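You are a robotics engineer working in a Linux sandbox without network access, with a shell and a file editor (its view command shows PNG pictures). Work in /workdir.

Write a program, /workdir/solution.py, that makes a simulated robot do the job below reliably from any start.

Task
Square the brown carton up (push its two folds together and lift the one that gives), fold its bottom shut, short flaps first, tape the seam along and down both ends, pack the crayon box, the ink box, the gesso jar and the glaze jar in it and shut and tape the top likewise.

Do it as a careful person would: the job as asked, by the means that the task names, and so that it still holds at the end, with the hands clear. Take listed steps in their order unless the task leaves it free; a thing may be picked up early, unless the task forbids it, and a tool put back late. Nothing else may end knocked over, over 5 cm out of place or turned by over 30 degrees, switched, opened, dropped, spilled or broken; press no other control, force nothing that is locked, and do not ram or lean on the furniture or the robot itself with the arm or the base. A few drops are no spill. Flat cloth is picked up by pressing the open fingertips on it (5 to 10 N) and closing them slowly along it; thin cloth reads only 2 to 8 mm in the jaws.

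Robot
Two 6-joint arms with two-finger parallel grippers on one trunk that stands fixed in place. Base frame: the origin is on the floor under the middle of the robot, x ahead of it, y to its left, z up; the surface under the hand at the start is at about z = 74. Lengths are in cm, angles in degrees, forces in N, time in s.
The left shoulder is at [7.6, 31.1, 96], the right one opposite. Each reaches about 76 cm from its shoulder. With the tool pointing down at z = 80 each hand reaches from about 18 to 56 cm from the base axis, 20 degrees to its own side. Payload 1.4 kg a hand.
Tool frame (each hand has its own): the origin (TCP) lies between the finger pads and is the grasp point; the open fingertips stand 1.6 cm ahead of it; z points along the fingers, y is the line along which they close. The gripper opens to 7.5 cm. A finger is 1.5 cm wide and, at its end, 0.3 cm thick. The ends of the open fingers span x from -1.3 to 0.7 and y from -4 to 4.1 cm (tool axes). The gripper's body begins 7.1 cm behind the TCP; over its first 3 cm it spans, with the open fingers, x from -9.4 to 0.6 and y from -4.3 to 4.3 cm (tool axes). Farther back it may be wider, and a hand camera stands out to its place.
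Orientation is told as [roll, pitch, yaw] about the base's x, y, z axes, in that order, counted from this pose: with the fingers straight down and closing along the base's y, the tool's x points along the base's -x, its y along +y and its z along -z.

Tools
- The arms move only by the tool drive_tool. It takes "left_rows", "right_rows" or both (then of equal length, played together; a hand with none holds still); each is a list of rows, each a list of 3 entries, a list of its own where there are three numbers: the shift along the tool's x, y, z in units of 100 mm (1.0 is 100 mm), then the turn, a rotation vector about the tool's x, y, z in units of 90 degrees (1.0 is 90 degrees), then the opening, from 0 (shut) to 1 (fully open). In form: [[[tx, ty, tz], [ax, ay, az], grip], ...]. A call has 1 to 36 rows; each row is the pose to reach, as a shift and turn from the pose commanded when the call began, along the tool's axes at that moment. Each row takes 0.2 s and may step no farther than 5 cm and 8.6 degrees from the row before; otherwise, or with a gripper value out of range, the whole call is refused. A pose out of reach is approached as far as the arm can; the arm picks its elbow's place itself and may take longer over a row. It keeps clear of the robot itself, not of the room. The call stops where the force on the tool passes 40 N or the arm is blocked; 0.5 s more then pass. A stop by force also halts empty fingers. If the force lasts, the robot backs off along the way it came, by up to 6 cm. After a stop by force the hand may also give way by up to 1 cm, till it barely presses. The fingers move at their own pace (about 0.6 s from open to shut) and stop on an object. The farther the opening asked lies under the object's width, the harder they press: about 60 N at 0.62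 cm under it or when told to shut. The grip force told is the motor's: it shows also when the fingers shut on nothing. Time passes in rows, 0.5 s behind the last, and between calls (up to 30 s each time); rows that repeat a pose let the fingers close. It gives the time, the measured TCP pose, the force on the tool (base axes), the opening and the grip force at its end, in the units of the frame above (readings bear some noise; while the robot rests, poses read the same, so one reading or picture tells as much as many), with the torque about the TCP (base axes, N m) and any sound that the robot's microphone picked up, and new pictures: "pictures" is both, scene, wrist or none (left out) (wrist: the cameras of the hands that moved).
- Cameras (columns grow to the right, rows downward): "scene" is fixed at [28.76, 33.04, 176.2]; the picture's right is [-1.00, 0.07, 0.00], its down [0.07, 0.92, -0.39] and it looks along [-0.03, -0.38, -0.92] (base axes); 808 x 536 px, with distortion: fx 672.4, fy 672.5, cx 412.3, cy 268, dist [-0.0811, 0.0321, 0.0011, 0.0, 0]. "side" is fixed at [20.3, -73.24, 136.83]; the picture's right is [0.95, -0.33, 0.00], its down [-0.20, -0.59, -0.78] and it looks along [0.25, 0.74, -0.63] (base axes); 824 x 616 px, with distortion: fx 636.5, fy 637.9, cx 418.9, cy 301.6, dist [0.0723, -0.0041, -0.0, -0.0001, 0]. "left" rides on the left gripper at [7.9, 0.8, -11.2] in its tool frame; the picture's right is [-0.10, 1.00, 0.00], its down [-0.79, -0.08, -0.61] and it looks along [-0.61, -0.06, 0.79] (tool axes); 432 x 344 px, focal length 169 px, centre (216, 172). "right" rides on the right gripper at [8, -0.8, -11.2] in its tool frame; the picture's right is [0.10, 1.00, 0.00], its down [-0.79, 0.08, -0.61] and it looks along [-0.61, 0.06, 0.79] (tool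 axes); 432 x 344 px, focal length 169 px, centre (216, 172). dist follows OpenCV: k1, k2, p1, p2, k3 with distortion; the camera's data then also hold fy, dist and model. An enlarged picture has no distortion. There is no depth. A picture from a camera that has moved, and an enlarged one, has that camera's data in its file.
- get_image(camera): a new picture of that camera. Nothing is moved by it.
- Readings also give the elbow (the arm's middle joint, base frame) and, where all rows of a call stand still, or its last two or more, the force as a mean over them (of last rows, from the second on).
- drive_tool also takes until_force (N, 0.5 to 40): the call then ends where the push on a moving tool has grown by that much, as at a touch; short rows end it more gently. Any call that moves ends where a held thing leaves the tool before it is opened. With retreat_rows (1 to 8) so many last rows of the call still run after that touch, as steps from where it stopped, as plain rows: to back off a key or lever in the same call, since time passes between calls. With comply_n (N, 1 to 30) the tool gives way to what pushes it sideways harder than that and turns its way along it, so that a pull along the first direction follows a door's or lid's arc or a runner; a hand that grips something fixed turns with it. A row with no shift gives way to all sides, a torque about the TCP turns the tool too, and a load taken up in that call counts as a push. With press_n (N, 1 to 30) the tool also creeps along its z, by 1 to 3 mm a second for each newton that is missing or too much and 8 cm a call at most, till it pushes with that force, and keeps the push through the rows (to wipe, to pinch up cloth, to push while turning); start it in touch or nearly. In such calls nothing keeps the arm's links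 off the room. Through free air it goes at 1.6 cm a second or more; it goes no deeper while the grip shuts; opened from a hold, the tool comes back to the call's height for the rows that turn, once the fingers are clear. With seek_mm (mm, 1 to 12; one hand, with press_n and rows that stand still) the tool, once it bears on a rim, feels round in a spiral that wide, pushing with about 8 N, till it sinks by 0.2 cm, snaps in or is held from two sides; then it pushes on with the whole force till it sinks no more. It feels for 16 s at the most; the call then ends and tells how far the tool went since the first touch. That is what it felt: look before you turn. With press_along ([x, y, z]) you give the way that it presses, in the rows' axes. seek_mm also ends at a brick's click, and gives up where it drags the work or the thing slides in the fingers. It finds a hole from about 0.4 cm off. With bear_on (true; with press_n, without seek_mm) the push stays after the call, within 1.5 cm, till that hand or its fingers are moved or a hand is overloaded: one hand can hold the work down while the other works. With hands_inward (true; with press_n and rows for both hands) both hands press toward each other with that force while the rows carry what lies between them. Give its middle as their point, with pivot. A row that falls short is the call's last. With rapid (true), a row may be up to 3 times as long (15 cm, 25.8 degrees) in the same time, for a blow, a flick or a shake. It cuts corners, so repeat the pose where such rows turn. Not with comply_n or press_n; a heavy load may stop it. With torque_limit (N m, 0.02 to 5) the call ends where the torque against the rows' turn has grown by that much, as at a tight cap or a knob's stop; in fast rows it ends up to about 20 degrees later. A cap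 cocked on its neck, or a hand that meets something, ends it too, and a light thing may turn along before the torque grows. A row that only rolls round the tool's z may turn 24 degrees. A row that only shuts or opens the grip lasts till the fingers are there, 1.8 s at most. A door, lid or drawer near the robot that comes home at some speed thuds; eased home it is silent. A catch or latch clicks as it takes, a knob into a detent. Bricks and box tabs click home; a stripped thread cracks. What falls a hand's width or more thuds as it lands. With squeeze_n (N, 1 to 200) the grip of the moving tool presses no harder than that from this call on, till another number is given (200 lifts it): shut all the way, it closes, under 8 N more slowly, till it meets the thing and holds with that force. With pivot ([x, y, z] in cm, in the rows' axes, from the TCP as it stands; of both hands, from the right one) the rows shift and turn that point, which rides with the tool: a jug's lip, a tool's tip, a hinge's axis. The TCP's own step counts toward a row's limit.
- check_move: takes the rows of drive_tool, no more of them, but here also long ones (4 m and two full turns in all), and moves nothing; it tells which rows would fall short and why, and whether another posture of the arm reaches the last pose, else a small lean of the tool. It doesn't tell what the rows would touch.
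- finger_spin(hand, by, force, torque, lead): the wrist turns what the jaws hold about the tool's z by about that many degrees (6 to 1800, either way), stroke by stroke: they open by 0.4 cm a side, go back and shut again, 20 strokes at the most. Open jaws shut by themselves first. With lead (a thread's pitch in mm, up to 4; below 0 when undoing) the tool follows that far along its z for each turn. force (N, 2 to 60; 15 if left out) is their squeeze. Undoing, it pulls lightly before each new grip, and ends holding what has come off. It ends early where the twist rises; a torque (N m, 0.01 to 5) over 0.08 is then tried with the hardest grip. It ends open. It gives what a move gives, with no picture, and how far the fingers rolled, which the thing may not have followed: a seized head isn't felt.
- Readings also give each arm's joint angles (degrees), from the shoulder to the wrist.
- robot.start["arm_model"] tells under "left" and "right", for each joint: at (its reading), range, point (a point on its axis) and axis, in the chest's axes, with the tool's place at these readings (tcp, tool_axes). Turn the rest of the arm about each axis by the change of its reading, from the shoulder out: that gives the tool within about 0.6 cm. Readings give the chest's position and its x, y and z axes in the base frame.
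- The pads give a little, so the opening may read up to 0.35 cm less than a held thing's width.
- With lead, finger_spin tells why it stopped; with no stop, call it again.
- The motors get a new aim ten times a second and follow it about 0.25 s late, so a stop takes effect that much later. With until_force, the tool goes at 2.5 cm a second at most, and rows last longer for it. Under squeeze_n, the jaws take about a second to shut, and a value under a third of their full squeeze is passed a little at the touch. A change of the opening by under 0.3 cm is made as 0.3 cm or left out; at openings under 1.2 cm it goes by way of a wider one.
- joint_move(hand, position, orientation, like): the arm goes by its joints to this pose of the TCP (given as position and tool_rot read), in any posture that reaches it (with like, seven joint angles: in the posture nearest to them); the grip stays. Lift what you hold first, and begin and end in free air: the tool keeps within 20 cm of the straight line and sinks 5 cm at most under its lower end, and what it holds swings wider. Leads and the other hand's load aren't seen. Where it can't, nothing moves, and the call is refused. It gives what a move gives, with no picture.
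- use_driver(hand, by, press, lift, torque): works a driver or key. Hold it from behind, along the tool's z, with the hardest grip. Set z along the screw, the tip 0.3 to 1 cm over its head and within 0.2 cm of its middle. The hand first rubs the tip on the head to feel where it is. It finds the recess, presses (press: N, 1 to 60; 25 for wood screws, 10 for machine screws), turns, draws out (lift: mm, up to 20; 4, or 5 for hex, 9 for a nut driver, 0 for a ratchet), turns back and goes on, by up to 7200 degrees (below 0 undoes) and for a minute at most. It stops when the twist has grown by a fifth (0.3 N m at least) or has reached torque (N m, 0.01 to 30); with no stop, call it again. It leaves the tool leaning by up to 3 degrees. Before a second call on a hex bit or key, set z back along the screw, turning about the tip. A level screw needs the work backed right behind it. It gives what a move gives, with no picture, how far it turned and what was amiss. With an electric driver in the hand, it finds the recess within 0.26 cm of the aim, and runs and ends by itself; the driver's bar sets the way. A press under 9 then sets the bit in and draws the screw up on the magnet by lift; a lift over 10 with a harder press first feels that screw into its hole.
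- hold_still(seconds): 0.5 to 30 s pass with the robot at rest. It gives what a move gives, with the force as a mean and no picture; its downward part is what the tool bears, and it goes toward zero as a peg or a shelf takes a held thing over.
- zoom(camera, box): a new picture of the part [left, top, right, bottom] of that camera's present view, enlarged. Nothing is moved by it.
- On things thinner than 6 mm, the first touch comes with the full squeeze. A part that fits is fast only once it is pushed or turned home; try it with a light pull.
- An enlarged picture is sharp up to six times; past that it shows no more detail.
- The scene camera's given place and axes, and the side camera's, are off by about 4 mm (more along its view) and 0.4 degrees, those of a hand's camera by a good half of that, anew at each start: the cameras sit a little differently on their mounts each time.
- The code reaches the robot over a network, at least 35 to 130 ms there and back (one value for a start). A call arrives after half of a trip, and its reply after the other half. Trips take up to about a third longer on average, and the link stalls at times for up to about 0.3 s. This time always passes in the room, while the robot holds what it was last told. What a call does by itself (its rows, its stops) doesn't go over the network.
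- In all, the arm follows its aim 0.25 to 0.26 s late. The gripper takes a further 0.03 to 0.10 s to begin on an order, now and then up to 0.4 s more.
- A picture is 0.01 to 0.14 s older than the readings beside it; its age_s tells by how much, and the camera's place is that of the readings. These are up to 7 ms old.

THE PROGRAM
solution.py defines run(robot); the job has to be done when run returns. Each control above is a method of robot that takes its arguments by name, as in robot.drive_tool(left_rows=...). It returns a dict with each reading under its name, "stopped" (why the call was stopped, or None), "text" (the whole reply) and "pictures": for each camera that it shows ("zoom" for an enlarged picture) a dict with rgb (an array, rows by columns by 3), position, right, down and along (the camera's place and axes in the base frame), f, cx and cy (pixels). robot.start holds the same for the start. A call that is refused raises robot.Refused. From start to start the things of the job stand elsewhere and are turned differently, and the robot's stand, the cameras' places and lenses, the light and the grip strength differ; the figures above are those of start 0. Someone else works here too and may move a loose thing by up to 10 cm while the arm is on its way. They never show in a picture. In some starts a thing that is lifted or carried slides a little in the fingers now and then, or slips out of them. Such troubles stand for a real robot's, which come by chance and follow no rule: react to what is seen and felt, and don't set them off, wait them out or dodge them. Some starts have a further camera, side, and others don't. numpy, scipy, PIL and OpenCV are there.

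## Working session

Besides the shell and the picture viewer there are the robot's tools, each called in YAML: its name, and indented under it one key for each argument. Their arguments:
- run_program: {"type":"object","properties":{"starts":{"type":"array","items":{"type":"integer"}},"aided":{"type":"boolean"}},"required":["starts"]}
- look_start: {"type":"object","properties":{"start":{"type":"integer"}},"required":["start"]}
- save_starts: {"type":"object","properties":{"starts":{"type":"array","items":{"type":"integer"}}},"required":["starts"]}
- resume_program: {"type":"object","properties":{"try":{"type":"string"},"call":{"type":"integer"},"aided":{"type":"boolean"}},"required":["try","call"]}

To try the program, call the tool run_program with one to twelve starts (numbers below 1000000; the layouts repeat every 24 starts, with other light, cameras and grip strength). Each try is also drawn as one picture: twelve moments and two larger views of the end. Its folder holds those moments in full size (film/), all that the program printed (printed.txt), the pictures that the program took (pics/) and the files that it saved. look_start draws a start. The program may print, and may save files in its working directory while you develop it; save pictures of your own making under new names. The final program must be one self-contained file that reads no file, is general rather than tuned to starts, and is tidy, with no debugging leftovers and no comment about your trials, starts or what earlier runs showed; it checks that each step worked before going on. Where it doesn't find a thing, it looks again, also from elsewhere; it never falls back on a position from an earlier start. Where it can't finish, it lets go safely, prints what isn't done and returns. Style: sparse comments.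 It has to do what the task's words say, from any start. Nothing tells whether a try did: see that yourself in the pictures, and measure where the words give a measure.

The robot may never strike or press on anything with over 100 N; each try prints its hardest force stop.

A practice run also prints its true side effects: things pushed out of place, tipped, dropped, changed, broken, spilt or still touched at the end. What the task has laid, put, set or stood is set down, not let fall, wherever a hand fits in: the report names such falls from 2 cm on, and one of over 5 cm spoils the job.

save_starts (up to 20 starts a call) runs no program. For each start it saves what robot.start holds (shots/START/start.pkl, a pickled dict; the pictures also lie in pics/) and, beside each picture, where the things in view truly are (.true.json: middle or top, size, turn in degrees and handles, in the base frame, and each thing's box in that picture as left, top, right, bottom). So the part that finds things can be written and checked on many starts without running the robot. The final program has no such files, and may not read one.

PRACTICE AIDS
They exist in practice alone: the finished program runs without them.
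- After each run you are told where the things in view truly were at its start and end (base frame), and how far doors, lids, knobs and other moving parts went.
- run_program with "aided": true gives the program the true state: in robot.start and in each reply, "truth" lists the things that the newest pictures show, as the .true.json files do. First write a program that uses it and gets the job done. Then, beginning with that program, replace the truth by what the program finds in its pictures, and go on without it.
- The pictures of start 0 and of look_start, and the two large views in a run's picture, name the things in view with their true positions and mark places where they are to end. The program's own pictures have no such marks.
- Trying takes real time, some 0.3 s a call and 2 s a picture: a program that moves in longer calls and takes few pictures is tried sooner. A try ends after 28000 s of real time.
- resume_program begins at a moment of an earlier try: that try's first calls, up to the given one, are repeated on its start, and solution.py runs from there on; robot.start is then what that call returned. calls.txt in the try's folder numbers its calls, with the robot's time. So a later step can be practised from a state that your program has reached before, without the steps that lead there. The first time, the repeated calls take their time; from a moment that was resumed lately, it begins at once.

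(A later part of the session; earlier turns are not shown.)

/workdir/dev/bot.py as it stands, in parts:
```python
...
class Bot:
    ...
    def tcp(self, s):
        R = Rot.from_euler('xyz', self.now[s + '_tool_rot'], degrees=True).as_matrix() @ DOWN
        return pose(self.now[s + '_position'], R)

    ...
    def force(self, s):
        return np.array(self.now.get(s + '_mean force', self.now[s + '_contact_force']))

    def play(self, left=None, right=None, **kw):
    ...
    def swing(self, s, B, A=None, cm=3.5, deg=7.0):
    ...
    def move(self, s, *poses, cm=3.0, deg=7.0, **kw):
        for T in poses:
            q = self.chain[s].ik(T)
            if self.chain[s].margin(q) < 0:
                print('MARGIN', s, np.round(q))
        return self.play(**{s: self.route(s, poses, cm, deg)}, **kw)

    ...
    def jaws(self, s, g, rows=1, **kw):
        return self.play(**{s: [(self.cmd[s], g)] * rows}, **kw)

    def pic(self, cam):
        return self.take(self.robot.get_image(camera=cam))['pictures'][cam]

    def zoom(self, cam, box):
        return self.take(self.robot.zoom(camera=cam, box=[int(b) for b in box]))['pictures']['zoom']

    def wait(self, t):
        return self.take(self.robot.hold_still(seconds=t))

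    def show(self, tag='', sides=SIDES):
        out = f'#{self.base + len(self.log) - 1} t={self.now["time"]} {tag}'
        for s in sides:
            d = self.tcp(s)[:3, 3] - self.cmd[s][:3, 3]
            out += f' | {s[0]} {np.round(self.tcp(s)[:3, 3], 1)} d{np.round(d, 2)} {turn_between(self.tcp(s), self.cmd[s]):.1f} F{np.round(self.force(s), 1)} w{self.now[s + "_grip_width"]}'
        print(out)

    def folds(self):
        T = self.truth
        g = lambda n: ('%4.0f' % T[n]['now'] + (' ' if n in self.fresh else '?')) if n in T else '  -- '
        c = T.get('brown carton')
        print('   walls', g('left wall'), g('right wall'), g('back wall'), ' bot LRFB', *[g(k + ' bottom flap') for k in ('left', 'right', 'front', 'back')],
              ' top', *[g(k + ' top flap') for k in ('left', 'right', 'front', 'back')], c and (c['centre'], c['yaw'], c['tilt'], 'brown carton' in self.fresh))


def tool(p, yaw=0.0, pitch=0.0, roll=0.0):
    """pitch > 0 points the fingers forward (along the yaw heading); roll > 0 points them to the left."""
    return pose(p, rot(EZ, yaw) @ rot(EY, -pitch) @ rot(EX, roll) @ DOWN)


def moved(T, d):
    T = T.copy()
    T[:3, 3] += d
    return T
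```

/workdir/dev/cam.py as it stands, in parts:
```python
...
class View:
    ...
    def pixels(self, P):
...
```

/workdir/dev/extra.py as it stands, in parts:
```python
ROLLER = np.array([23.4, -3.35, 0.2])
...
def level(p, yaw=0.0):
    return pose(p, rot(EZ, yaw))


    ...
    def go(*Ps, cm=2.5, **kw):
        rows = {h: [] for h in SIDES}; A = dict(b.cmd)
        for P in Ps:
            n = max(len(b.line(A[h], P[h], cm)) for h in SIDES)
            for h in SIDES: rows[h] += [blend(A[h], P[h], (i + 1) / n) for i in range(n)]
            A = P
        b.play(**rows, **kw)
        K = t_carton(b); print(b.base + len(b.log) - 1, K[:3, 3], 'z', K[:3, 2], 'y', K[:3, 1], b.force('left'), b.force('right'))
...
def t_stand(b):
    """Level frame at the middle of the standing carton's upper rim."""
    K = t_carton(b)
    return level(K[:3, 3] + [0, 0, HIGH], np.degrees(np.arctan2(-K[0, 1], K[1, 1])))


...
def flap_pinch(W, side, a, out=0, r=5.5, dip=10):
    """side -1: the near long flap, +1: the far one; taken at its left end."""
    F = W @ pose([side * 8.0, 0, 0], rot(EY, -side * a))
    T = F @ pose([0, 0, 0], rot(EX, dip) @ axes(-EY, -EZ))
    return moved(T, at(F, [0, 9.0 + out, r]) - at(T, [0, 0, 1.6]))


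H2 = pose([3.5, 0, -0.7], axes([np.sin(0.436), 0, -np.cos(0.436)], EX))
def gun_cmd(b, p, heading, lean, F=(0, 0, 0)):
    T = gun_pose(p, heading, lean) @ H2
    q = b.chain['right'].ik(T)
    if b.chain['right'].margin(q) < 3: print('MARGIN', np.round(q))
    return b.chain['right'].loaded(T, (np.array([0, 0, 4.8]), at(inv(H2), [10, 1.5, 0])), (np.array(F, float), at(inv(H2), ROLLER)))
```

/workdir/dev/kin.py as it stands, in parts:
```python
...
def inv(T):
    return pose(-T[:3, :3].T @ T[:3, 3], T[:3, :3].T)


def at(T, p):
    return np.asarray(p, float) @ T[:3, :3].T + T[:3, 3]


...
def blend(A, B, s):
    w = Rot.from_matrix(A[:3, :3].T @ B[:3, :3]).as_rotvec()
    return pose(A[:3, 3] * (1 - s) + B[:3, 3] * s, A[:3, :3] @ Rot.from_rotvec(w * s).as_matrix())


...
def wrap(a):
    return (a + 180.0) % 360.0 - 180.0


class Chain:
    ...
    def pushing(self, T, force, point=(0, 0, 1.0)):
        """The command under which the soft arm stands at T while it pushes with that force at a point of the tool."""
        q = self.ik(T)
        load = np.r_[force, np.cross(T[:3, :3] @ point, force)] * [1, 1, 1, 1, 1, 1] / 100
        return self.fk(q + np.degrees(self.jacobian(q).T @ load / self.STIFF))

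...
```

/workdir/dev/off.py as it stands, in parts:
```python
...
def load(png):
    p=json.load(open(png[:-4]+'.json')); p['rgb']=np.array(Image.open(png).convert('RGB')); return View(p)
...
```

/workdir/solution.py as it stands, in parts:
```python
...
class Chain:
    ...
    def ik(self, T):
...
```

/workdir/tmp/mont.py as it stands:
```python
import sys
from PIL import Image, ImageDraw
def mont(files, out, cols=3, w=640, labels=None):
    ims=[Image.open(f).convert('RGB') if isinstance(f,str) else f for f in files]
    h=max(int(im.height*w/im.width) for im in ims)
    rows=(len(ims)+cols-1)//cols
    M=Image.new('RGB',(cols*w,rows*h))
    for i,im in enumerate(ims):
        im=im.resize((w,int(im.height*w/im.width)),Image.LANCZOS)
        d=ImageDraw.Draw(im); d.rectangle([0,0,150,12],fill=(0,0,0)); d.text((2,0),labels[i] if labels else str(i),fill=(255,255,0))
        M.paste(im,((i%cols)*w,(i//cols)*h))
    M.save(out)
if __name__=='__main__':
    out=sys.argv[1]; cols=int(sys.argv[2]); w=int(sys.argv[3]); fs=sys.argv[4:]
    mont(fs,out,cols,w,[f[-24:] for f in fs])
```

View /workdir/tmp/m.png

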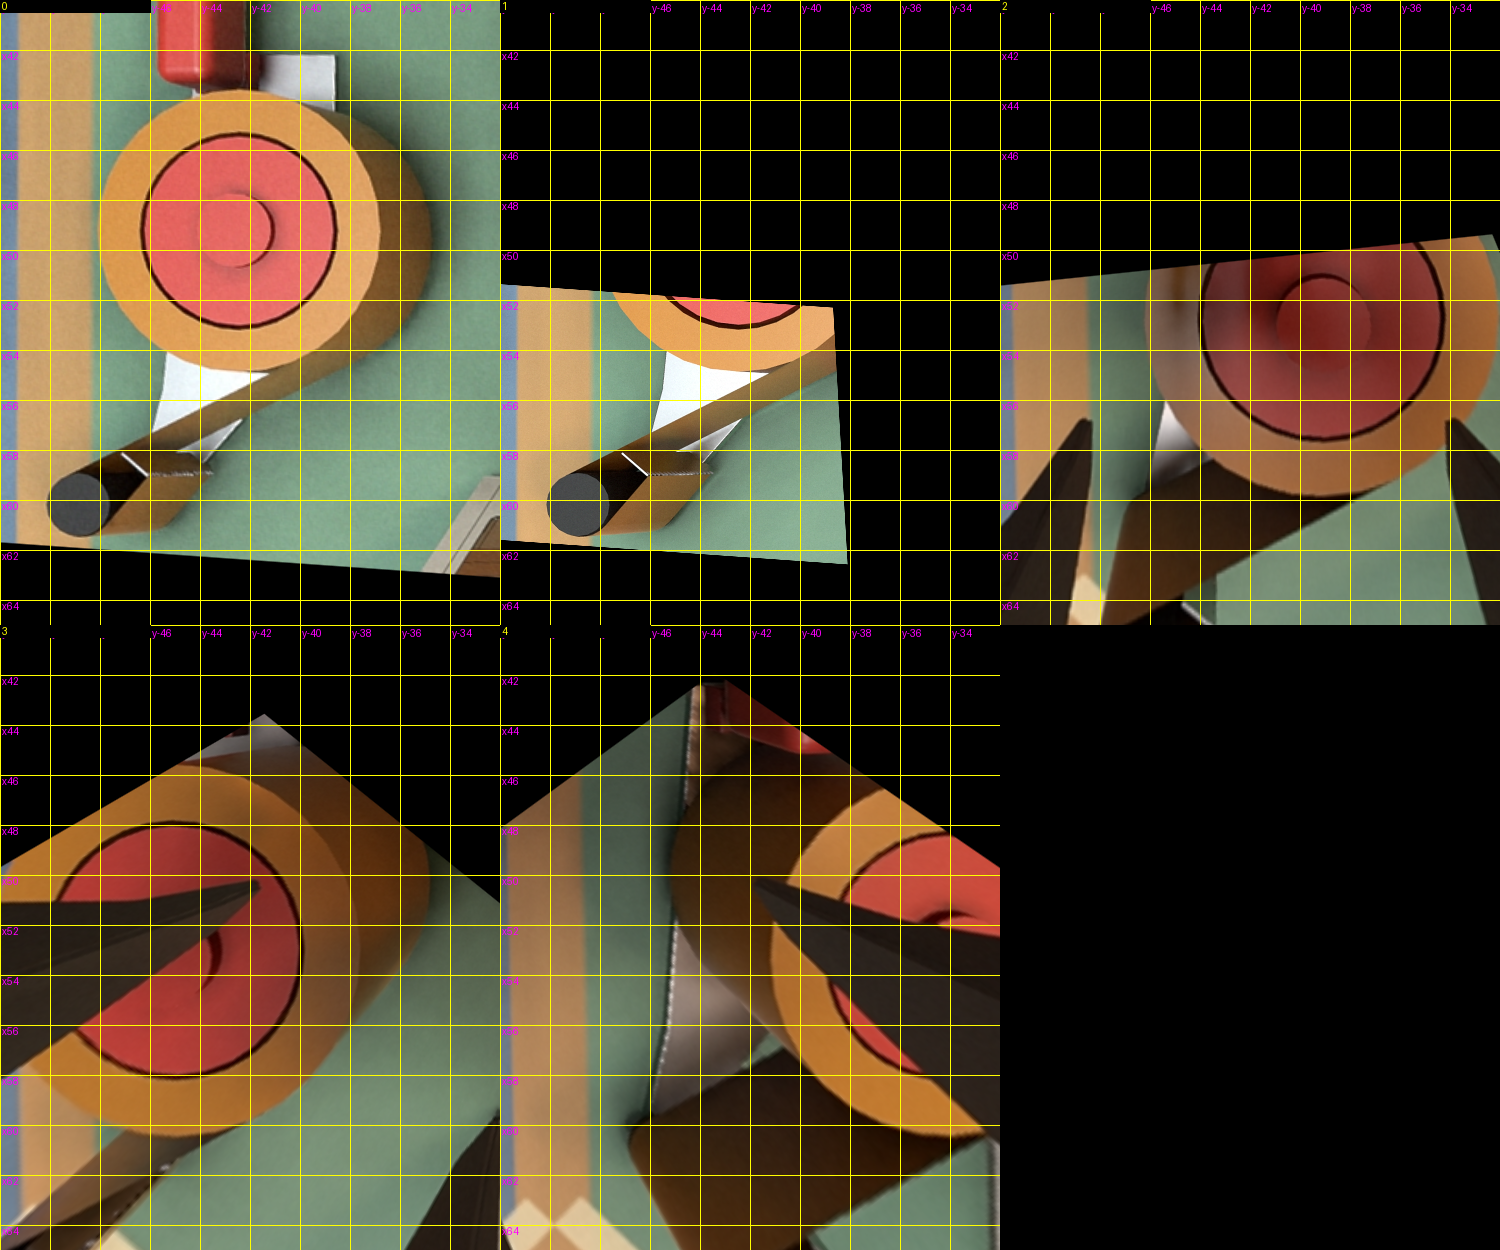

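```bash
cd /workdir; cat > dev/e8.py <<'EOF'
def main(b):
    b.pic('scene')
    W=t_stand(b); print(W[:3,3]); yaw=np.degrees(np.arctan2(W[1,0],W[0,0]))
    def G(y,z,lean=0,F=(0,0,0),x=0): return gun_cmd(b,at(W,[x,y,z]),90+yaw,lean,W[:3,:3]@F)
    def rep(tag):
        G=inv(W)@b.tcp('right')@inv(H2); r=at(G,ROLLER); c=b.truth['brown carton']
        print(b.base+len(b.log)-1,tag,r,'lean %.0f'%np.degrees(np.arctan2(-G[1,0],-G[2,0])),'F',b.force('right'),b.now.get('heard',''),c['centre'],c['yaw'],c['tilt'])
        return 'snap' in str(b.now.get('heard',''))
    def zm(cam='side'):
        u=View(b.now_side).pixels(at(W,[0,11,-2])); b.zoom(cam,[u[0]-100,u[1]-80,u[0]+100,u[1]+80])
    b.now_side=b.pic('side')
    T=b.tcp('left'); b.move('left',moved(T,[0,0,1]),moved(T,[0,6,5]),cm=1.5)
    b.go('left',tool([30,48,100],0,20))
    b.move('right',G(10,1.5,15,[0,1,-6]),cm=0.6,deg=3); rep('top')
    for y,z in ((11.5,1.5),(12.5,1),(13.2,0),(13.5,-1),(13.8,-2),(14,-3),(14.3,-4),(14.6,-5),(15,-6),(15.3,-7)):
        b.move('right',G(y,z,15,[0,0.5,-1]),cm=0.4); s=rep((y,z))
        if s or z in (0,-3,-5,-7): zm()
        if s: break
    b.move('right',G(17,z+1,15),cm=0.5); rep('away'); zm(); b.wait(3); zm()
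EOF
python3 dev/mk.py dev/e8.py runs/029_start15 123
```

```text
(no output)
```

resume_program:
  try: "029_start15"
  call: 123
  aided: true

```text
start 15: the program ran to its end; ended at 313 s after 23 calls; force stops 0; side effects: kit gun is still touched; picture: runs/032_start15/film.png
truly, at the start (base frame, cm): brown carton middle [44.0, -3.5, 74.2], turned -90.0 degrees; crayon box middle [43.5, 17.5, 75.2], turned -87.0 degrees; brown carton inside top [39.5, -3.5, 82.3], turned -90.0 degrees; ink box middle [55.8, 24.6, 75.8], turned -10.0 degrees; gesso jar middle [31.4, 11.0, 76.0], turned -83.0 degrees; glaze jar middle [34.5, 22.0, 76.0], turned -90.0 degrees; brown carton left bottom flap middle [35.3, -0.5, 74.8], turned to 0.0 degrees (shut 90.0, open 0.0); brown carton front bottom flap middle [34.9, -3.5, 74.2], turned to 0.0 degrees (shut 90.0, open 0.0); brown carton back bottom flap middle [34.9, -19.5, 75.1], turned to 0.0 degrees (shut 90.0, open 0.0); brown carton left wall middle [44.0, -0.5, 74.8], turned to 2.0 degrees (shut 90.0, open 0.0); brown carton back wall middle [44.0, -19.5, 75.1], turned to 178.0 degrees (shut 90.0, open 0.0); brown carton left top flap middle [52.7, -0.5, 74.8], turned to 0.0 degrees (shut 90.0, open 0.0); brown carton front top flap middle [53.1, -3.5, 74.2], turned to 0.0 degrees (shut 90.0, open 0.0); brown carton back top flap middle [53.1, -19.5, 75.1], turned to 0.0 degrees (shut 90.0, open 0.0); leaflet middle [69.1, -11.5, 87.3], turned -90.0 degrees
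truly, at the end (base frame, cm): brown carton middle [33.7, -10.0, 87.1], turned -89.0 degrees; crayon box middle [43.5, 17.5, 75.2], turned -87.0 degrees; brown carton inside top [41.9, -9.8, 91.6], turned -89.0 degrees; ink box middle [55.8, 24.6, 75.8], turned -10.0 degrees; gesso jar middle [31.4, 11.0, 76.0], turned -83.0 degrees; glaze jar middle [34.5, 22.0, 76.0], turned -90.0 degrees; red tape gun middle [42.2, 7.5, 100.6], turned -85.0 degrees; brown carton left bottom flap middle [41.7, -2.8, 91.8], turned to 90.0 degrees (shut 90.0, open 0.0); brown carton left wall middle [41.7, 1.3, 87.1], turned to 89.5 degrees (shut 90.0, open 0.0); brown carton back bottom flap middle [46.0, -9.9, 92.2], turned to 90.2 degrees (shut 90.0, open 0.0); brown carton front bottom flap middle [37.8, -9.9, 92.2], turned to 90.3 degrees (shut 90.0, open 0.0); brown carton back wall middle [50.1, -9.8, 87.1], turned to 90.5 degrees (shut 90.0, open 0.0); brown carton left top flap middle [41.7, 1.3, 78.4], turned to -0.0 degrees (shut 90.0, open 0.0); brown carton right bottom flap middle [42.1, -17.0, 91.8], turned to 90.0 degrees (shut 90.0, open 0.0); brown carton back top flap middle [49.8, -9.8, 78.0], turned to 4.0 degrees (shut 90.0, open 0.0); brown carton front top flap middle [33.7, -10.0, 78.0], turned to 0.2 degrees (shut 90.0, open 0.0)
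truly, parts that move: brown carton left bottom flap turns from 90 (shut) to 0 (open) degrees: 0 at the start, 0 to 90 on the way, 90 at the end; brown carton front bottom flap turns from 90 (shut) to 0 (open) degrees: 0 at the start, 0 to 90.3 on the way, 90.3 at the end; brown carton back bottom flap turns from 90 (shut) to 0 (open) degrees: 0 at the start, 0 to 90.3 on the way, 90.2 at the end; brown carton left wall turns from 90 (shut) to 0 (open) degrees: 2 at the start, 2 to 89.5 on the way, 89.5 at the end; brown carton back wall turns from 90 (shut) to 0 (open) degrees: 178 at the start, 90.5 to 178 on the way, 90.5 at the end; brown carton left top flap turns from 90 (shut) to 0 (open) degrees: 0 at the start, 0 to 0 on the way, -0 at the end; brown carton front top flap turns from 90 (shut) to 0 (open) degrees: 0 at the start, 0 to 0.2 on the way, 0.2 at the end; brown carton back top flap turns from 90 (shut) to 0 (open) degrees: 0 at the start, 0 to 4 on the way, 4 at the end
[41.9  -8.4  92.15]
128 top [ 0.54 10.84  1.74] lean 13 F [-1.1 -2.5  1.9] rip, rip, rip, rip [33.7, -8.3, 87.2] -89.0 90
129 (11.5, 1.5) [ 0.05 12.51  1.43] lean 13 F [ 0.3  1.3 -4.7]  [33.7, -8.4, 87.1] -89.0 90
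130 (12.5, 1) [ 0.02 13.56  1.01] lean 13 F [-0.2 -2.1 -4.4]  [33.7, -8.4, 87.1] -89.0 90
131 (13.2, 0) [-0.05 14.09 -0.  ] lean 14 F [ 1.5 -0.2 -3.3]  [33.7, -8.4, 87.1] -89.0 90
133 (13.5, -1) [-0.01 14.38 -1.25] lean 14 F [ 0.6  2.1 -1.9]  [33.7, -8.4, 87.1] -89.0 90
134 (13.8, -2) [-0.03 14.8  -2.25] lean 14 F [-0.3 -2.5 -5.2]  [33.7, -8.4, 87.1] -89.0 90
135 (14, -3) [ 0.06 14.9  -3.09] lean 14 F [ 0.3  1.  -3.9]  [33.7, -8.4, 87.1] -89.0 90
137 (14.3, -4) [ 0.04 15.28 -4.11] lean 14 F [ 0.5  0.9 -3.2]  [33.7, -8.4, 87.1] -89.0 90
138 (14.6, -5) [ 0.32 16.   -5.  ] lean 13 F [ 0.8  1.5 -2.3]  [33.7, -8.4, 87.1] -89.0 90
140 (15, -6) [ 0.29 16.56 -5.68] lean 12 F [-0.3  0.9 -2.4]  [33.7, -8.7, 87.1] -89.0 90
141 (15.3, -7) [ 0.27 16.66 -6.83] lean 13 F [ 0.9 -0.1 -3.5] snap [33.7, -10.0, 87.1] -89.0 90
143 away [ 0.29 17.24 -5.84] lean 14 F [-0.4 -0.1 -4.8]  [33.7, -10.0, 87.1] -89.0 90
```

```bash
cd /workdir; python3 tmp/mont.py tmp/m.png 3 500 $(ls runs/032*/pics/*zoom.png )
```

```text
(no output)
```

View /workdir/tmp/m.png

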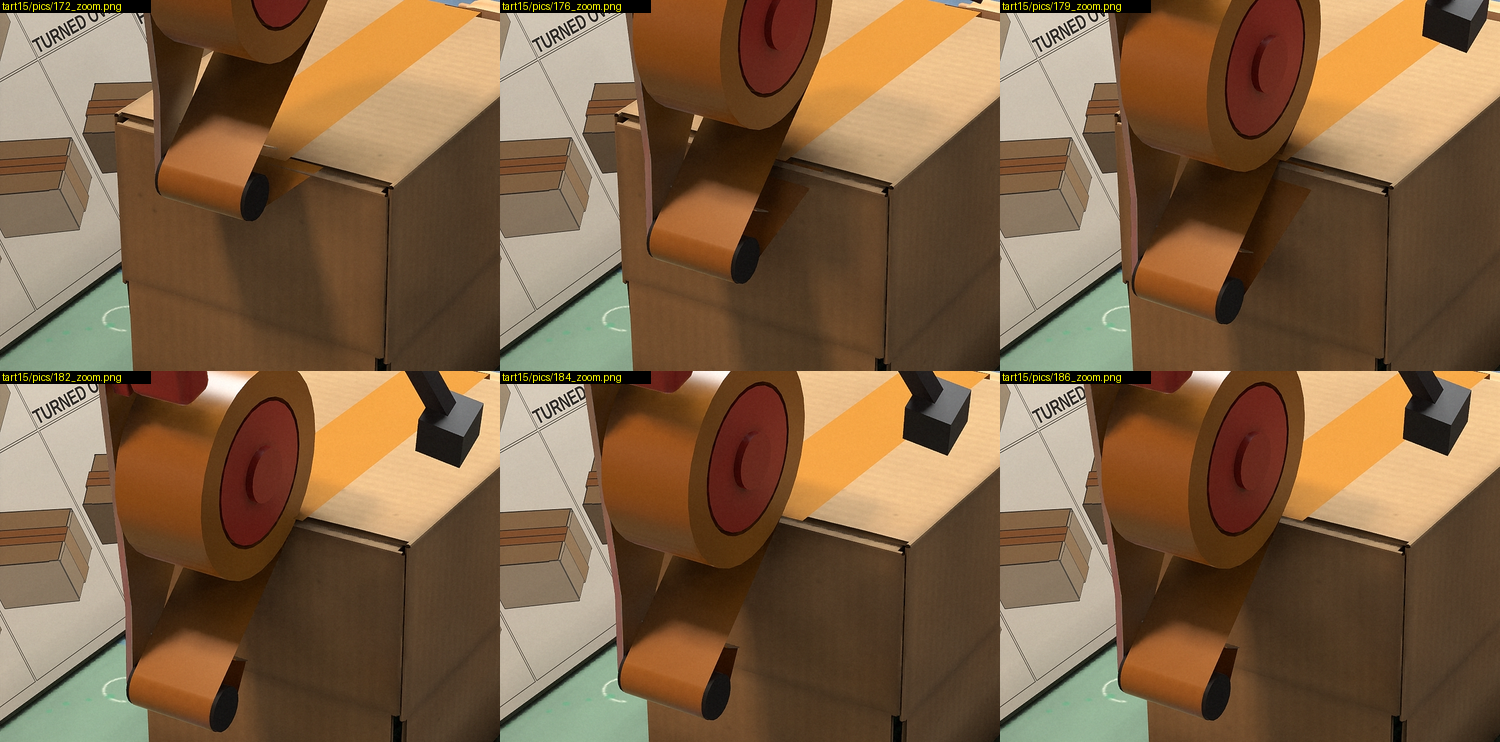

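```bash
cd /workdir; cat >> dev/extra.py <<'EOF'


CAMS = dict(left=([7.9, 0.8, -11.2], [-0.61, -0.06, 0.79]), right=([8.0, -0.8, -11.2], [-0.61, 0.06, 0.79]))


def zoom_at(b, cam, p, size):
    v = View(b.pic(cam)); u = v.pixels(p); r = size * v.K[0, 0] / np.linalg.norm(np.asarray(p) - v.p)
    h, w = v.rgb.shape[:2]
    return b.zoom(cam, [max(0, u[0] - r * 1.25), max(0, u[1] - r), min(w, u[0] + r * 1.25), min(h, u[1] + r)])
EOF
cat > dev/e8.py <<'EOF'
def main(b):
    b.pic('scene')
    W=t_stand(b); print(W[:3,3]); yaw=np.degrees(np.arctan2(W[1,0],W[0,0]))
    def G(y,z,lean=0,F=(0,0,0),x=0): return gun_cmd(b,at(W,[x,y,z]),90+yaw,lean,W[:3,:3]@F)
    b.move('right',G(21,-5,0),G(20,8,0),G(-10,8,0),G(-25,8,0),cm=2)
    zoom_at(b,'side',at(W,[0,11,-2]),10); zoom_at(b,'scene',at(W,[0,0,0]),14)
    b.go('left',tool(at(W,[-3,-14,9]),-70,30,-10)); print(b.chain['left'].ik(b.cmd['left']))
    b.pic('left')
EOF
python3 dev/mk.py dev/e8.py runs/032_start15 143; sed -i "s/^    b.go('left',tool(at(W,\[-3,-14,9\]).*//; s/^    b.pic('left')//" solution.py
```

```text
(no output)
```

resume_program:
  try: "032_start15"
  call: 143
  aided: true

```text
start 15: the program crashed; ended at 309 s after 1 calls; force stops 0; side effects: kit gun is still touched; picture: runs/033_start15/film.png
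truly, at the start (base frame, cm): brown carton middle [44.0, -3.5, 74.2], turned -90.0 degrees; crayon box middle [43.5, 17.5, 75.2], turned -87.0 degrees; brown carton inside top [39.5, -3.5, 82.3], turned -90.0 degrees; ink box middle [55.8, 24.6, 75.8], turned -10.0 degrees; gesso jar middle [31.4, 11.0, 76.0], turned -83.0 degrees; glaze jar middle [34.5, 22.0, 76.0], turned -90.0 degrees; brown carton left bottom flap middle [35.3, -0.5, 74.8], turned to 0.0 degrees (shut 90.0, open 0.0); brown carton front bottom flap middle [34.9, -3.5, 74.2], turned to 0.0 degrees (shut 90.0, open 0.0); brown carton back bottom flap middle [34.9, -19.5, 75.1], turned to 0.0 degrees (shut 90.0, open 0.0); brown carton left wall middle [44.0, -0.5, 74.8], turned to 2.0 degrees (shut 90.0, open 0.0); brown carton back wall middle [44.0, -19.5, 75.1], turned to 178.0 degrees (shut 90.0, open 0.0); brown carton left top flap middle [52.7, -0.5, 74.8], turned to 0.0 degrees (shut 90.0, open 0.0); brown carton front top flap middle [53.1, -3.5, 74.2], turned to 0.0 degrees (shut 90.0, open 0.0); brown carton back top flap middle [53.1, -19.5, 75.1], turned to 0.0 degrees (shut 90.0, open 0.0); leaflet middle [69.1, -11.5, 87.3], turned -90.0 degrees
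truly, at the end (base frame, cm): brown carton middle [33.7, -10.0, 87.1], turned -89.0 degrees; crayon box middle [43.5, 17.5, 75.2], turned -87.0 degrees; brown carton inside top [41.9, -9.8, 91.6], turned -89.0 degrees; ink box middle [55.8, 24.6, 75.8], turned -10.0 degrees; gesso jar middle [31.4, 11.0, 76.0], turned -83.0 degrees; glaze jar middle [34.5, 22.0, 76.0], turned -90.0 degrees; red tape gun middle [42.2, 7.5, 100.6], turned -85.0 degrees; brown carton left bottom flap middle [41.7, -2.8, 91.8], turned to 90.0 degrees (shut 90.0, open 0.0); brown carton left wall middle [41.7, 1.3, 87.1], turned to 89.5 degrees (shut 90.0, open 0.0); brown carton back bottom flap middle [46.0, -9.9, 92.2], turned to 90.2 degrees (shut 90.0, open 0.0); brown carton front bottom flap middle [37.8, -9.9, 92.2], turned to 90.3 degrees (shut 90.0, open 0.0); brown carton back wall middle [50.1, -9.8, 87.1], turned to 90.5 degrees (shut 90.0, open 0.0); brown carton left top flap middle [41.7, 1.3, 78.4], turned to -0.0 degrees (shut 90.0, open 0.0); brown carton right bottom flap middle [42.1, -17.0, 91.8], turned to 90.0 degrees (shut 90.0, open 0.0); brown carton back top flap middle [49.8, -9.8, 78.0], turned to 4.0 degrees (shut 90.0, open 0.0); brown carton front top flap middle [33.7, -10.0, 78.0], turned to 0.2 degrees (shut 90.0, open 0.0)
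truly, parts that move: brown carton left bottom flap turns from 90 (shut) to 0 (open) degrees: 0 at the start, 0 to 90 on the way, 90 at the end; brown carton front bottom flap turns from 90 (shut) to 0 (open) degrees: 0 at the start, 0 to 90.3 on the way, 90.3 at the end; brown carton back bottom flap turns from 90 (shut) to 0 (open) degrees: 0 at the start, 0 to 90.3 on the way, 90.2 at the end; brown carton left wall turns from 90 (shut) to 0 (open) degrees: 2 at the start, 2 to 89.5 on the way, 89.5 at the end; brown carton back wall turns from 90 (shut) to 0 (open) degrees: 178 at the start, 90.5 to 178 on the way, 90.5 at the end; brown carton left top flap turns from 90 (shut) to 0 (open) degrees: 0 at the start, 0 to 0 on the way, -0 at the end; brown carton front top flap turns from 90 (shut) to 0 (open) degrees: 0 at the start, 0 to 0.2 on the way, 0.2 at the end; brown carton back top flap turns from 90 (shut) to 0 (open) degrees: 0 at the start, 0 to 4 on the way, 4 at the end
Traceback (most recent call last):
  File "solution.py", line 446, in run
    main(b)
    ~~~~^^^
  File "solution.py", line 426, in main
    W=t_stand(b); print(W[:3,3]); yaw=np.degrees(np.arctan2(W[1,0],W[0,0]))
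  File "solution.py", line 390, in t_stand
    K = t_carton(b)
  File "solution.py", line 334, in t_carton
    y = c('left wall') - c('right wall')
                         ~^^^^^^^^^^^^^^
  File "solution.py", line 331, in <lambda>
    c = lambda n: np.array(T[n]['centre'], float)
                           ~^^^
KeyError: 'right wall'
```

```bash
cd /workdir; python3 tmp/mont.py tmp/m.png 2 700 $(ls runs/033*/pics/*zoom.png )
```

```text
ls: cannot access 'runs/033*/pics/*zoom.png': No such file or directory
Traceback (most recent call last):
  File "/workdir/tmp/mont.py", line 15, in <module>
    mont(fs,out,cols,w,[f[-24:] for f in fs])
    ~~~~^^^^^^^^^^^^^^^^^^^^^^^^^^^^^^^^^^^^^
  File "/workdir/tmp/mont.py", line 5, in mont
    h=max(int(im.height*w/im.width) for im in ims)
ValueError: max() iterable argument is empty
```

View /workdir/tmp/m.png

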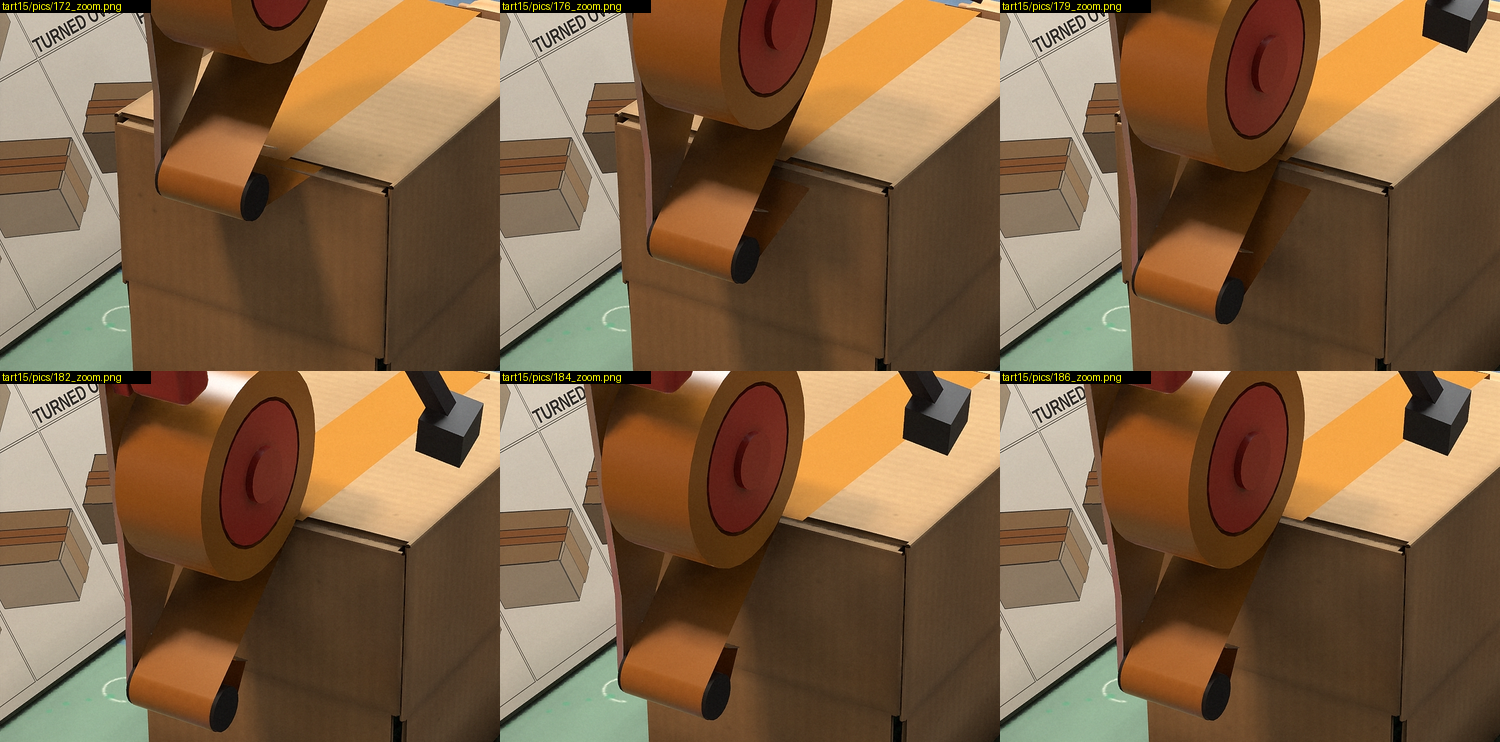

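```bash
cd /workdir; cat >> dev/extra.py <<'EOF'


def t_stand(b):
    c = b.truth['inside']
    return level(np.r_[c['top'][:2], 92.15 if c['top'][2] > 88 else 84.5], wrap(2 * (c['yaw'] + 90)) / 2)
EOF
sed -i "/b.go('left',tool(at(W,\[-3,-14,9\])/d; /b.pic('left')/d" dev/e8.py; python3 dev/mk.py dev/e8.py runs/032_start15 143
```

```text
(no output)
```

resume_program:
  try: "032_start15"
  call: 143
  aided: true

```text
start 15: the program ran to its end; ended at 317 s after 6 calls; force stops 0; side effects: kit gun is still touched; picture: runs/034_start15/film.png
truly, at the start (base frame, cm): brown carton middle [44.0, -3.5, 74.2], turned -90.0 degrees; crayon box middle [43.5, 17.5, 75.2], turned -87.0 degrees; brown carton inside top [39.5, -3.5, 82.3], turned -90.0 degrees; ink box middle [55.8, 24.6, 75.8], turned -10.0 degrees; gesso jar middle [31.4, 11.0, 76.0], turned -83.0 degrees; glaze jar middle [34.5, 22.0, 76.0], turned -90.0 degrees; brown carton left bottom flap middle [35.3, -0.5, 74.8], turned to 0.0 degrees (shut 90.0, open 0.0); brown carton front bottom flap middle [34.9, -3.5, 74.2], turned to 0.0 degrees (shut 90.0, open 0.0); brown carton back bottom flap middle [34.9, -19.5, 75.1], turned to 0.0 degrees (shut 90.0, open 0.0); brown carton left wall middle [44.0, -0.5, 74.8], turned to 2.0 degrees (shut 90.0, open 0.0); brown carton back wall middle [44.0, -19.5, 75.1], turned to 178.0 degrees (shut 90.0, open 0.0); brown carton left top flap middle [52.7, -0.5, 74.8], turned to 0.0 degrees (shut 90.0, open 0.0); brown carton front top flap middle [53.1, -3.5, 74.2], turned to 0.0 degrees (shut 90.0, open 0.0); brown carton back top flap middle [53.1, -19.5, 75.1], turned to 0.0 degrees (shut 90.0, open 0.0); leaflet middle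 [69.1, -11.5, 87.3], turned -90.0 degrees
truly, at the end (base frame, cm): brown carton middle [33.7, -10.0, 87.1], turned -89.0 degrees; crayon box middle [43.5, 17.5, 75.2], turned -87.0 degrees; brown carton inside top [41.9, -9.8, 91.6], turned -89.0 degrees; ink box middle [55.8, 24.6, 75.8], turned -10.0 degrees; gesso jar middle [31.4, 11.0, 76.0], turned -83.0 degrees; glaze jar middle [34.5, 22.0, 76.0], turned -90.0 degrees; red tape gun middle [42.5, -39.8, 114.2], turned 51.0 degrees; brown carton right bottom flap middle [42.1, -17.0, 91.8], turned to 90.0 degrees (shut 90.0, open 0.0); brown carton right wall middle [42.2, -21.1, 87.1], turned to 89.5 degrees (shut 90.0, open 0.0); brown carton back bottom flap middle [46.0, -9.9, 92.2], turned to 90.2 degrees (shut 90.0, open 0.0); brown carton front bottom flap middle [37.8, -9.9, 92.2], turned to 90.3 degrees (shut 90.0, open 0.0); brown carton back wall middle [50.1, -9.8, 87.1], turned to 90.5 degrees (shut 90.0, open 0.0)
truly, parts that move: brown carton left bottom flap turns from 90 (shut) to 0 (open) degrees: 0 at the start, 0 to 90 on the way, 90 at the end; brown carton front bottom flap turns from 90 (shut) to 0 (open) degrees: 0 at the start, 0 to 90.3 on the way, 90.3 at the end; brown carton back bottom flap turns from 90 (shut) to 0 (open) degrees: 0 at the start, 0 to 90.2 on the way, 90.2 at the end; brown carton left wall turns from 90 (shut) to 0 (open) degrees: 2 at the start, 2 to 89.5 on the way, 89.5 at the end; brown carton back wall turns from 90 (shut) to 0 (open) degrees: 178 at the start, 90.5 to 178 on the way, 90.5 at the end; brown carton left top flap turns from 90 (shut) to 0 (open) degrees: 0 at the start, 0 to 0 on the way, -0 at the end; brown carton front top flap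 turns from 90 (shut) to 0 (open) degrees: 0 at the start, 0 to 0.2 on the way, 0.2 at the end; brown carton back top flap turns from 90 (shut) to 0 (open) degrees: 0 at the start, 0 to 4 on the way, 4 at the end
[41.9  -9.8  92.15]
MARGIN [ 58.  42.  -1.  90. 139.  33.]
```

```bash
cd /workdir; python3 tmp/mont.py tmp/m.png 2 700 $(ls runs/034*/pics/*zoom.png )
```

```text
(no output)
```

View /workdir/tmp/m.png

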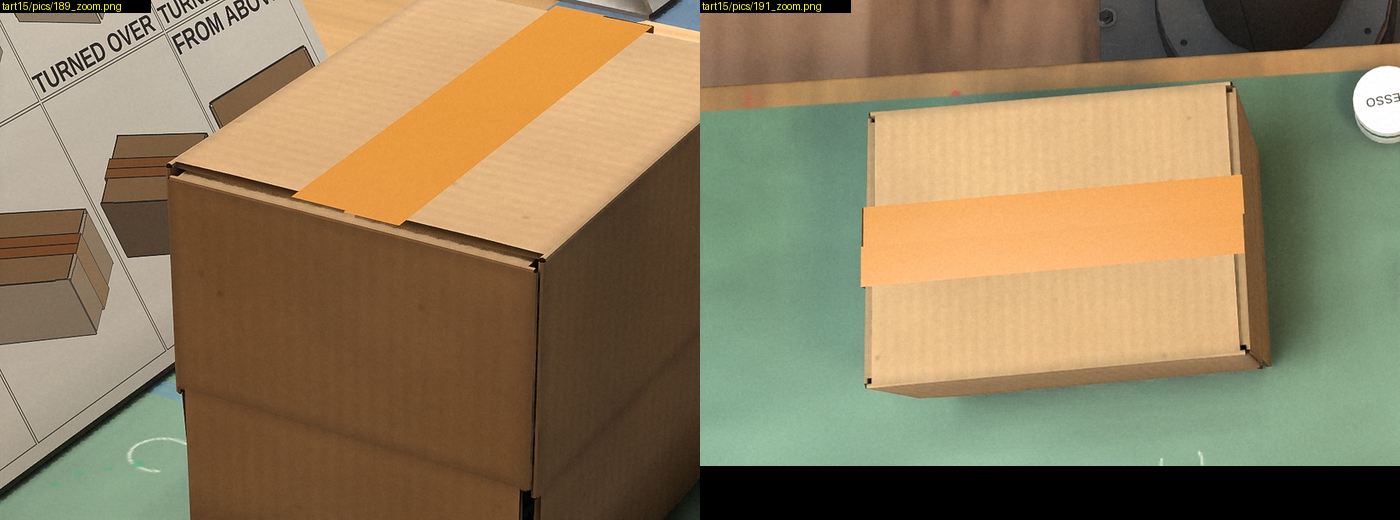

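```bash
cd /workdir; cat > dev/e8.py <<'EOF'
def main(b):
    b.pic('scene')
    W=t_stand(b); W1=level([43,-12,92.15],25)
    b.grip['left']=0.4
    b.move('left',moved(b.cmd['left'],[0,2,0]),flap_pinch(W,-1,38,7)); b.move('left',flap_pinch(W,-1,38),cm=1.5); b.jaws('left',0,2,squeeze_n=40)
    b.move('right',moved(b.cmd['right'],[-3,-6,16]),cm=2)
    b.move('left',*[flap_pinch(blend(W,W1,s),-1,38) for s in np.linspace(0,1,8)],cm=1.5); b.jaws('left',0.3,2); b.move('left',flap_pinch(W1,-1,38,6),pictures='scene')
    W=t_stand(b); yaw=np.degrees(np.arctan2(W[1,0],W[0,0])); print(W[:3,3],yaw); b.folds()
    def hold(y,z,F=0,pitch=55):
        T=W@tool([0,0,0],-90,pitch); lead=[0.6,0,1.6]
        return b.chain['left'].pushing(moved(T,at(W,[0,y,z])-at(T,lead)),[0,0,-F],lead)
    b.grip['left']=1
    b.move('left',moved(b.cmd['left'],[0,3,7])); b.go('left',hold(5,8)); b.move('left',hold(5,3,4),hold(5,0.4,18),cm=1); b.show('held',['left']); b.folds()
    def G(y,z,lean=0,F=(0,0,0),x=-0.3): return gun_cmd(b,at(W,[x,y,z]),90+yaw,lean,W[:3,:3]@F)
    def rep(tag):
        G=inv(W)@b.tcp('right')@inv(H2); r=at(G,ROLLER); c=b.truth['brown carton']
        print(b.base+len(b.log)-1,tag,r,'lean %.0f'%np.degrees(np.arctan2(-G[1,0],-G[2,0])),'F',b.force('right')@W[:3,:3],b.now.get('heard',''),c['centre'],c['yaw'],c['tilt'])
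        return 'snap' in str(b.now.get('heard',''))
    b.play(right=b.swing('right',G(-20,0),cm=2,deg=4))
    b.move('right',G(-15,-5),cm=1.5); rep('near')
    b.move('right',G(-11,-5),cm=0.5); rep('touch')
    b.move('right',G(-11,2.3),G(-9.5,2.3),G(-9.5,1.5,0,[0,0,-5]),cm=0.6); rep('over')
    b.move('right',G(-3,1.5,0,[0,0.5,-5]),cm=0.8,pictures='scene'); rep('mid'); b.zoom('left',[120,60,330,230])
    T=b.tcp('left'); b.move('left',moved(T,[0,0,1]),moved(T,[-2,6,5]),cm=1.5)
    b.go('left',tool([25,55,100],20,20))
    b.move('right',G(4,1.5,30,[0,0.5,-5]),G(9.5,1.5,55,[0,0.5,-4]),cm=0.8,deg=3); rep('top')
    b.now_side=b.pic('side')
    def zm(cam='side'):
        u=View(b.now_side).pixels(at(W,[0,11,-2])); b.zoom(cam,[u[0]-100,u[1]-80,u[0]+100,u[1]+80])
    for y,z in ((11,1.4),(12.2,0.8),(12.3,-0.5),(12.1,-2),(11.9,-3.5),(11.7,-5)):
        b.move('right',G(y,z,55),cm=0.4); s=rep((y,z))
        if s: break
    zm()
    for y,z,l in ((12.2,-6,50),(12.7,-7,45),(13.2,-7.5,38),(13.5,-8,30),(14,-8,20)):
        if s: break
        b.move('right',G(y,z,l),cm=0.4,deg=2); s=rep((y,z,l))
    b.move('right',G(17,z,l),G(17,6,20),G(-10,8,0),G(-25,8,0),cm=2,deg=5); zm()
    zoom_at(b,'scene',at(W,[0,0,0]),14)
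EOF
python3 dev/mk.py dev/e8.py runs/027_start15 101
```

```text
(no output)
```

resume_program:
  try: "027_start15"
  call: 101
  aided: true

```text
start 15: the program ran to its end; ended at 328 s after 39 calls; force stops 0; side effects: kit gun is still touched; picture: runs/035_start15/film.png
truly, at the start (base frame, cm): brown carton middle [44.0, -3.5, 74.2], turned -90.0 degrees; crayon box middle [43.5, 17.5, 75.2], turned -87.0 degrees; brown carton inside top [39.5, -3.5, 82.3], turned -90.0 degrees; ink box middle [55.8, 24.6, 75.8], turned -10.0 degrees; gesso jar middle [31.4, 11.0, 76.0], turned -83.0 degrees; glaze jar middle [34.5, 22.0, 76.0], turned -90.0 degrees; brown carton left bottom flap middle [35.3, -0.5, 74.8], turned to 0.0 degrees (shut 90.0, open 0.0); brown carton front bottom flap middle [34.9, -3.5, 74.2], turned to 0.0 degrees (shut 90.0, open 0.0); brown carton back bottom flap middle [34.9, -19.5, 75.1], turned to 0.0 degrees (shut 90.0, open 0.0); brown carton left wall middle [44.0, -0.5, 74.8], turned to 2.0 degrees (shut 90.0, open 0.0); brown carton back wall middle [44.0, -19.5, 75.1], turned to 178.0 degrees (shut 90.0, open 0.0); brown carton left top flap middle [52.7, -0.5, 74.8], turned to 0.0 degrees (shut 90.0, open 0.0); brown carton front top flap middle [53.1, -3.5, 74.2], turned to 0.0 degrees (shut 90.0, open 0.0); brown carton back top flap middle [53.1, -19.5, 75.1], turned to 0.0 degrees (shut 90.0, open 0.0); leaflet middle [69.1, -11.5, 87.3], turned -90.0 degrees
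truly, at the end (base frame, cm): brown carton middle [40.5, -22.8, 87.1], turned -52.0 degrees; crayon box middle [43.5, 17.5, 75.2], turned -87.0 degrees; brown carton inside top [47.0, -17.8, 91.6], turned -52.0 degrees; ink box middle [55.8, 24.6, 75.8], turned -10.0 degrees; gesso jar middle [31.4, 11.0, 76.0], turned -83.0 degrees; glaze jar middle [34.5, 22.0, 76.0], turned -90.0 degrees; red tape gun middle [55.4, -39.5, 114.0], turned 50.0 degrees; brown carton right bottom flap middle [51.4, -23.5, 92.0], turned to 87.4 degrees (shut 90.0, open 0.0); brown carton front bottom flap middle [43.1, -20.9, 94.7], turned to 52.7 degrees (shut 90.0, open 0.0); brown carton back bottom flap middle [50.9, -14.8, 94.7], turned to 52.9 degrees (shut 90.0, open 0.0); brown carton right wall middle [53.9, -26.7, 87.1], turned to 89.9 degrees (shut 90.0, open 0.0); brown carton left bottom flap middle [42.7, -12.2, 92.0], turned to 87.4 degrees (shut 90.0, open 0.0); brown carton back wall middle [53.5, -12.8, 87.1], turned to 90.1 degrees (shut 90.0, open 0.0)
truly, parts that move: brown carton left bottom flap turns from 90 (shut) to 0 (open) degrees: 0 at the start, 0 to 90.1 on the way, 87.4 at the end; brown carton front bottom flap turns from 90 (shut) to 0 (open) degrees: 0 at the start, 0 to 90.3 on the way, 52.7 at the end; brown carton back bottom flap turns from 90 (shut) to 0 (open) degrees: 0 at the start, 0 to 90.4 on the way, 52.9 at the end; brown carton left wall turns from 90 (shut) to 0 (open) degrees: 2 at the start, 2 to 92.3 on the way, 92.3 at the end; brown carton back wall turns from 90 (shut) to 0 (open) degrees: 178 at the start, 87.7 to 178 on the way, 90.1 at the end; brown carton left top flap turns from 90 (shut) to 0 (open) degrees: 0 at the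 start, -2.1 to 0 on the way, -2.1 at the end; brown carton front top flap turns from 90 (shut) to 0 (open) degrees: 0 at the start, -11.7 to 0.6 on the way, -11.7 at the end; brown carton back top flap turns from 90 (shut) to 0 (open) degrees: 0 at the start, 0 to 18.5 on the way, 18.5 at the end
[ 43.1  -12.    92.15] 24.0
   walls   90    90?   90   bot LRFB   86    87    39    42   top   -0     0?    0     4  ([35.7, -15.4, 87.1], -66.0, 90, True)
#112 t=266.7 held | l [40.4 -6.2 93.5] d[ 3.06 -3.47  4.62] 14.4 F[-1.1  0.6 18.2] w7.44
   walls   90    90    90   bot LRFB   90    90    90    90   top   -0     0?    0?    4  ([35.7, -15.4, 87.1], -66.0, 90, True)
115 near [ -0.21 -15.1   -4.95] lean 0 F [ 2.24 -0.12 -3.7 ]  [35.7, -15.4, 87.1] -66.0 90
116 touch [ -0.02 -12.79  -4.79] lean 3 F [ 1.26 -2.09 -2.9 ]  [35.7, -15.4, 87.1] -66.0 90
117 over [ 0.2  -9.71  1.86] lean 0 F [-0.55  0.24  3.5 ] rip [35.9, -15.3, 87.1] -66.0 90
118 mid [ 0.29 -3.34  1.94] lean 1 F [ 0.4  -2.04  2.8 ]  [35.9, -15.3, 87.1] -66.0 90
123 top [-0.57  9.02  1.9 ] lean 56 F [-2.32 -2.25 -1.3 ]  [35.8, -15.3, 87.2] -66.0 90
125 (11, 1.4) [-0.66  9.86  2.6 ] lean 58 F [-0.97 -1.43 -3.2 ]  [35.9, -15.3, 87.1] -66.0 90
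126 (12.2, 0.8) [-0.79 10.65  2.53] lean 59 F [ 0.26 -1.87 -2.1 ]  [35.9, -15.3, 87.1] -66.0 90
127 (12.3, -0.5) [-1.01 10.3   1.89] lean 60 F [-0.64  1.27  1.6 ]  [35.8, -15.3, 87.1] -66.0 90
128 (12.1, -2) [-1.06  9.54  1.7 ] lean 62 F [0.24 3.73 5.  ]  [36.0, -15.8, 87.1] -65.0 90
129 (11.9, -3.5) [-1.56  8.41  1.52] lean 65 F [0.17 4.3  7.3 ]  [36.3, -17.0, 87.1] -64.0 90
130 (11.7, -5) [-1.92  7.2   1.27] lean 68 F [0.1  5.87 9.4 ]  [36.7, -18.2, 87.1] -63.0 90
132 (12.2, -6, 50) [-2.09  6.6   1.  ] lean 65 F [ 0.84  6.3  10.7 ]  [37.1, -19.0, 87.1] -62.0 90
133 (12.7, -7, 45) [-2.24  5.65  0.7 ] lean 63 F [ 1.46  6.47 12.6 ]  [37.6, -20.3, 87.1] -61.0 90
134 (13.2, -7.5, 38) [-1.85  4.92  0.47] lean 57 F [-1.01  8.55 17.3 ]  [38.4, -21.3, 87.1] -60.0 90
135 (13.5, -8, 30) [-0.32  4.62  0.27] lean 49 F [-1.88  8.06 23.8 ]  [40.1, -21.7, 87.1] -59.0 90
136 (14, -8, 20) [ 2.17  5.4  -0.34] lean 36 F [-5.84  5.56 28.1 ]  [41.1, -21.4, 87.0] -58.0 91
```

```bash
cd /workdir; python3 tmp/mont.py tmp/m.png 2 700 $(ls runs/035*/pics/*zoom.png ); python3 - <<'EOF'
import pickle
L=pickle.load(open('/workdir/runs/035_start15/log.pkl','rb'))
for i,e in enumerate(L):
    t={x['name']:x for x in e.get('truth',[])}
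    f=t.get('brown carton front bottom flap')
    if 12<i<26: print(i+101,e.get('heard'),f and f['now'])
EOF
```

```text
114 None 90.3
115 None 90.3
116 None 90.3
117 rip 90.3
118 None 90.3
119 None 90.3
120 None 88.8
121 None 88.7
122 rip 53.3
123 None 53.3
124 None 53.3
125 None 53.3
126 None 52.8
```

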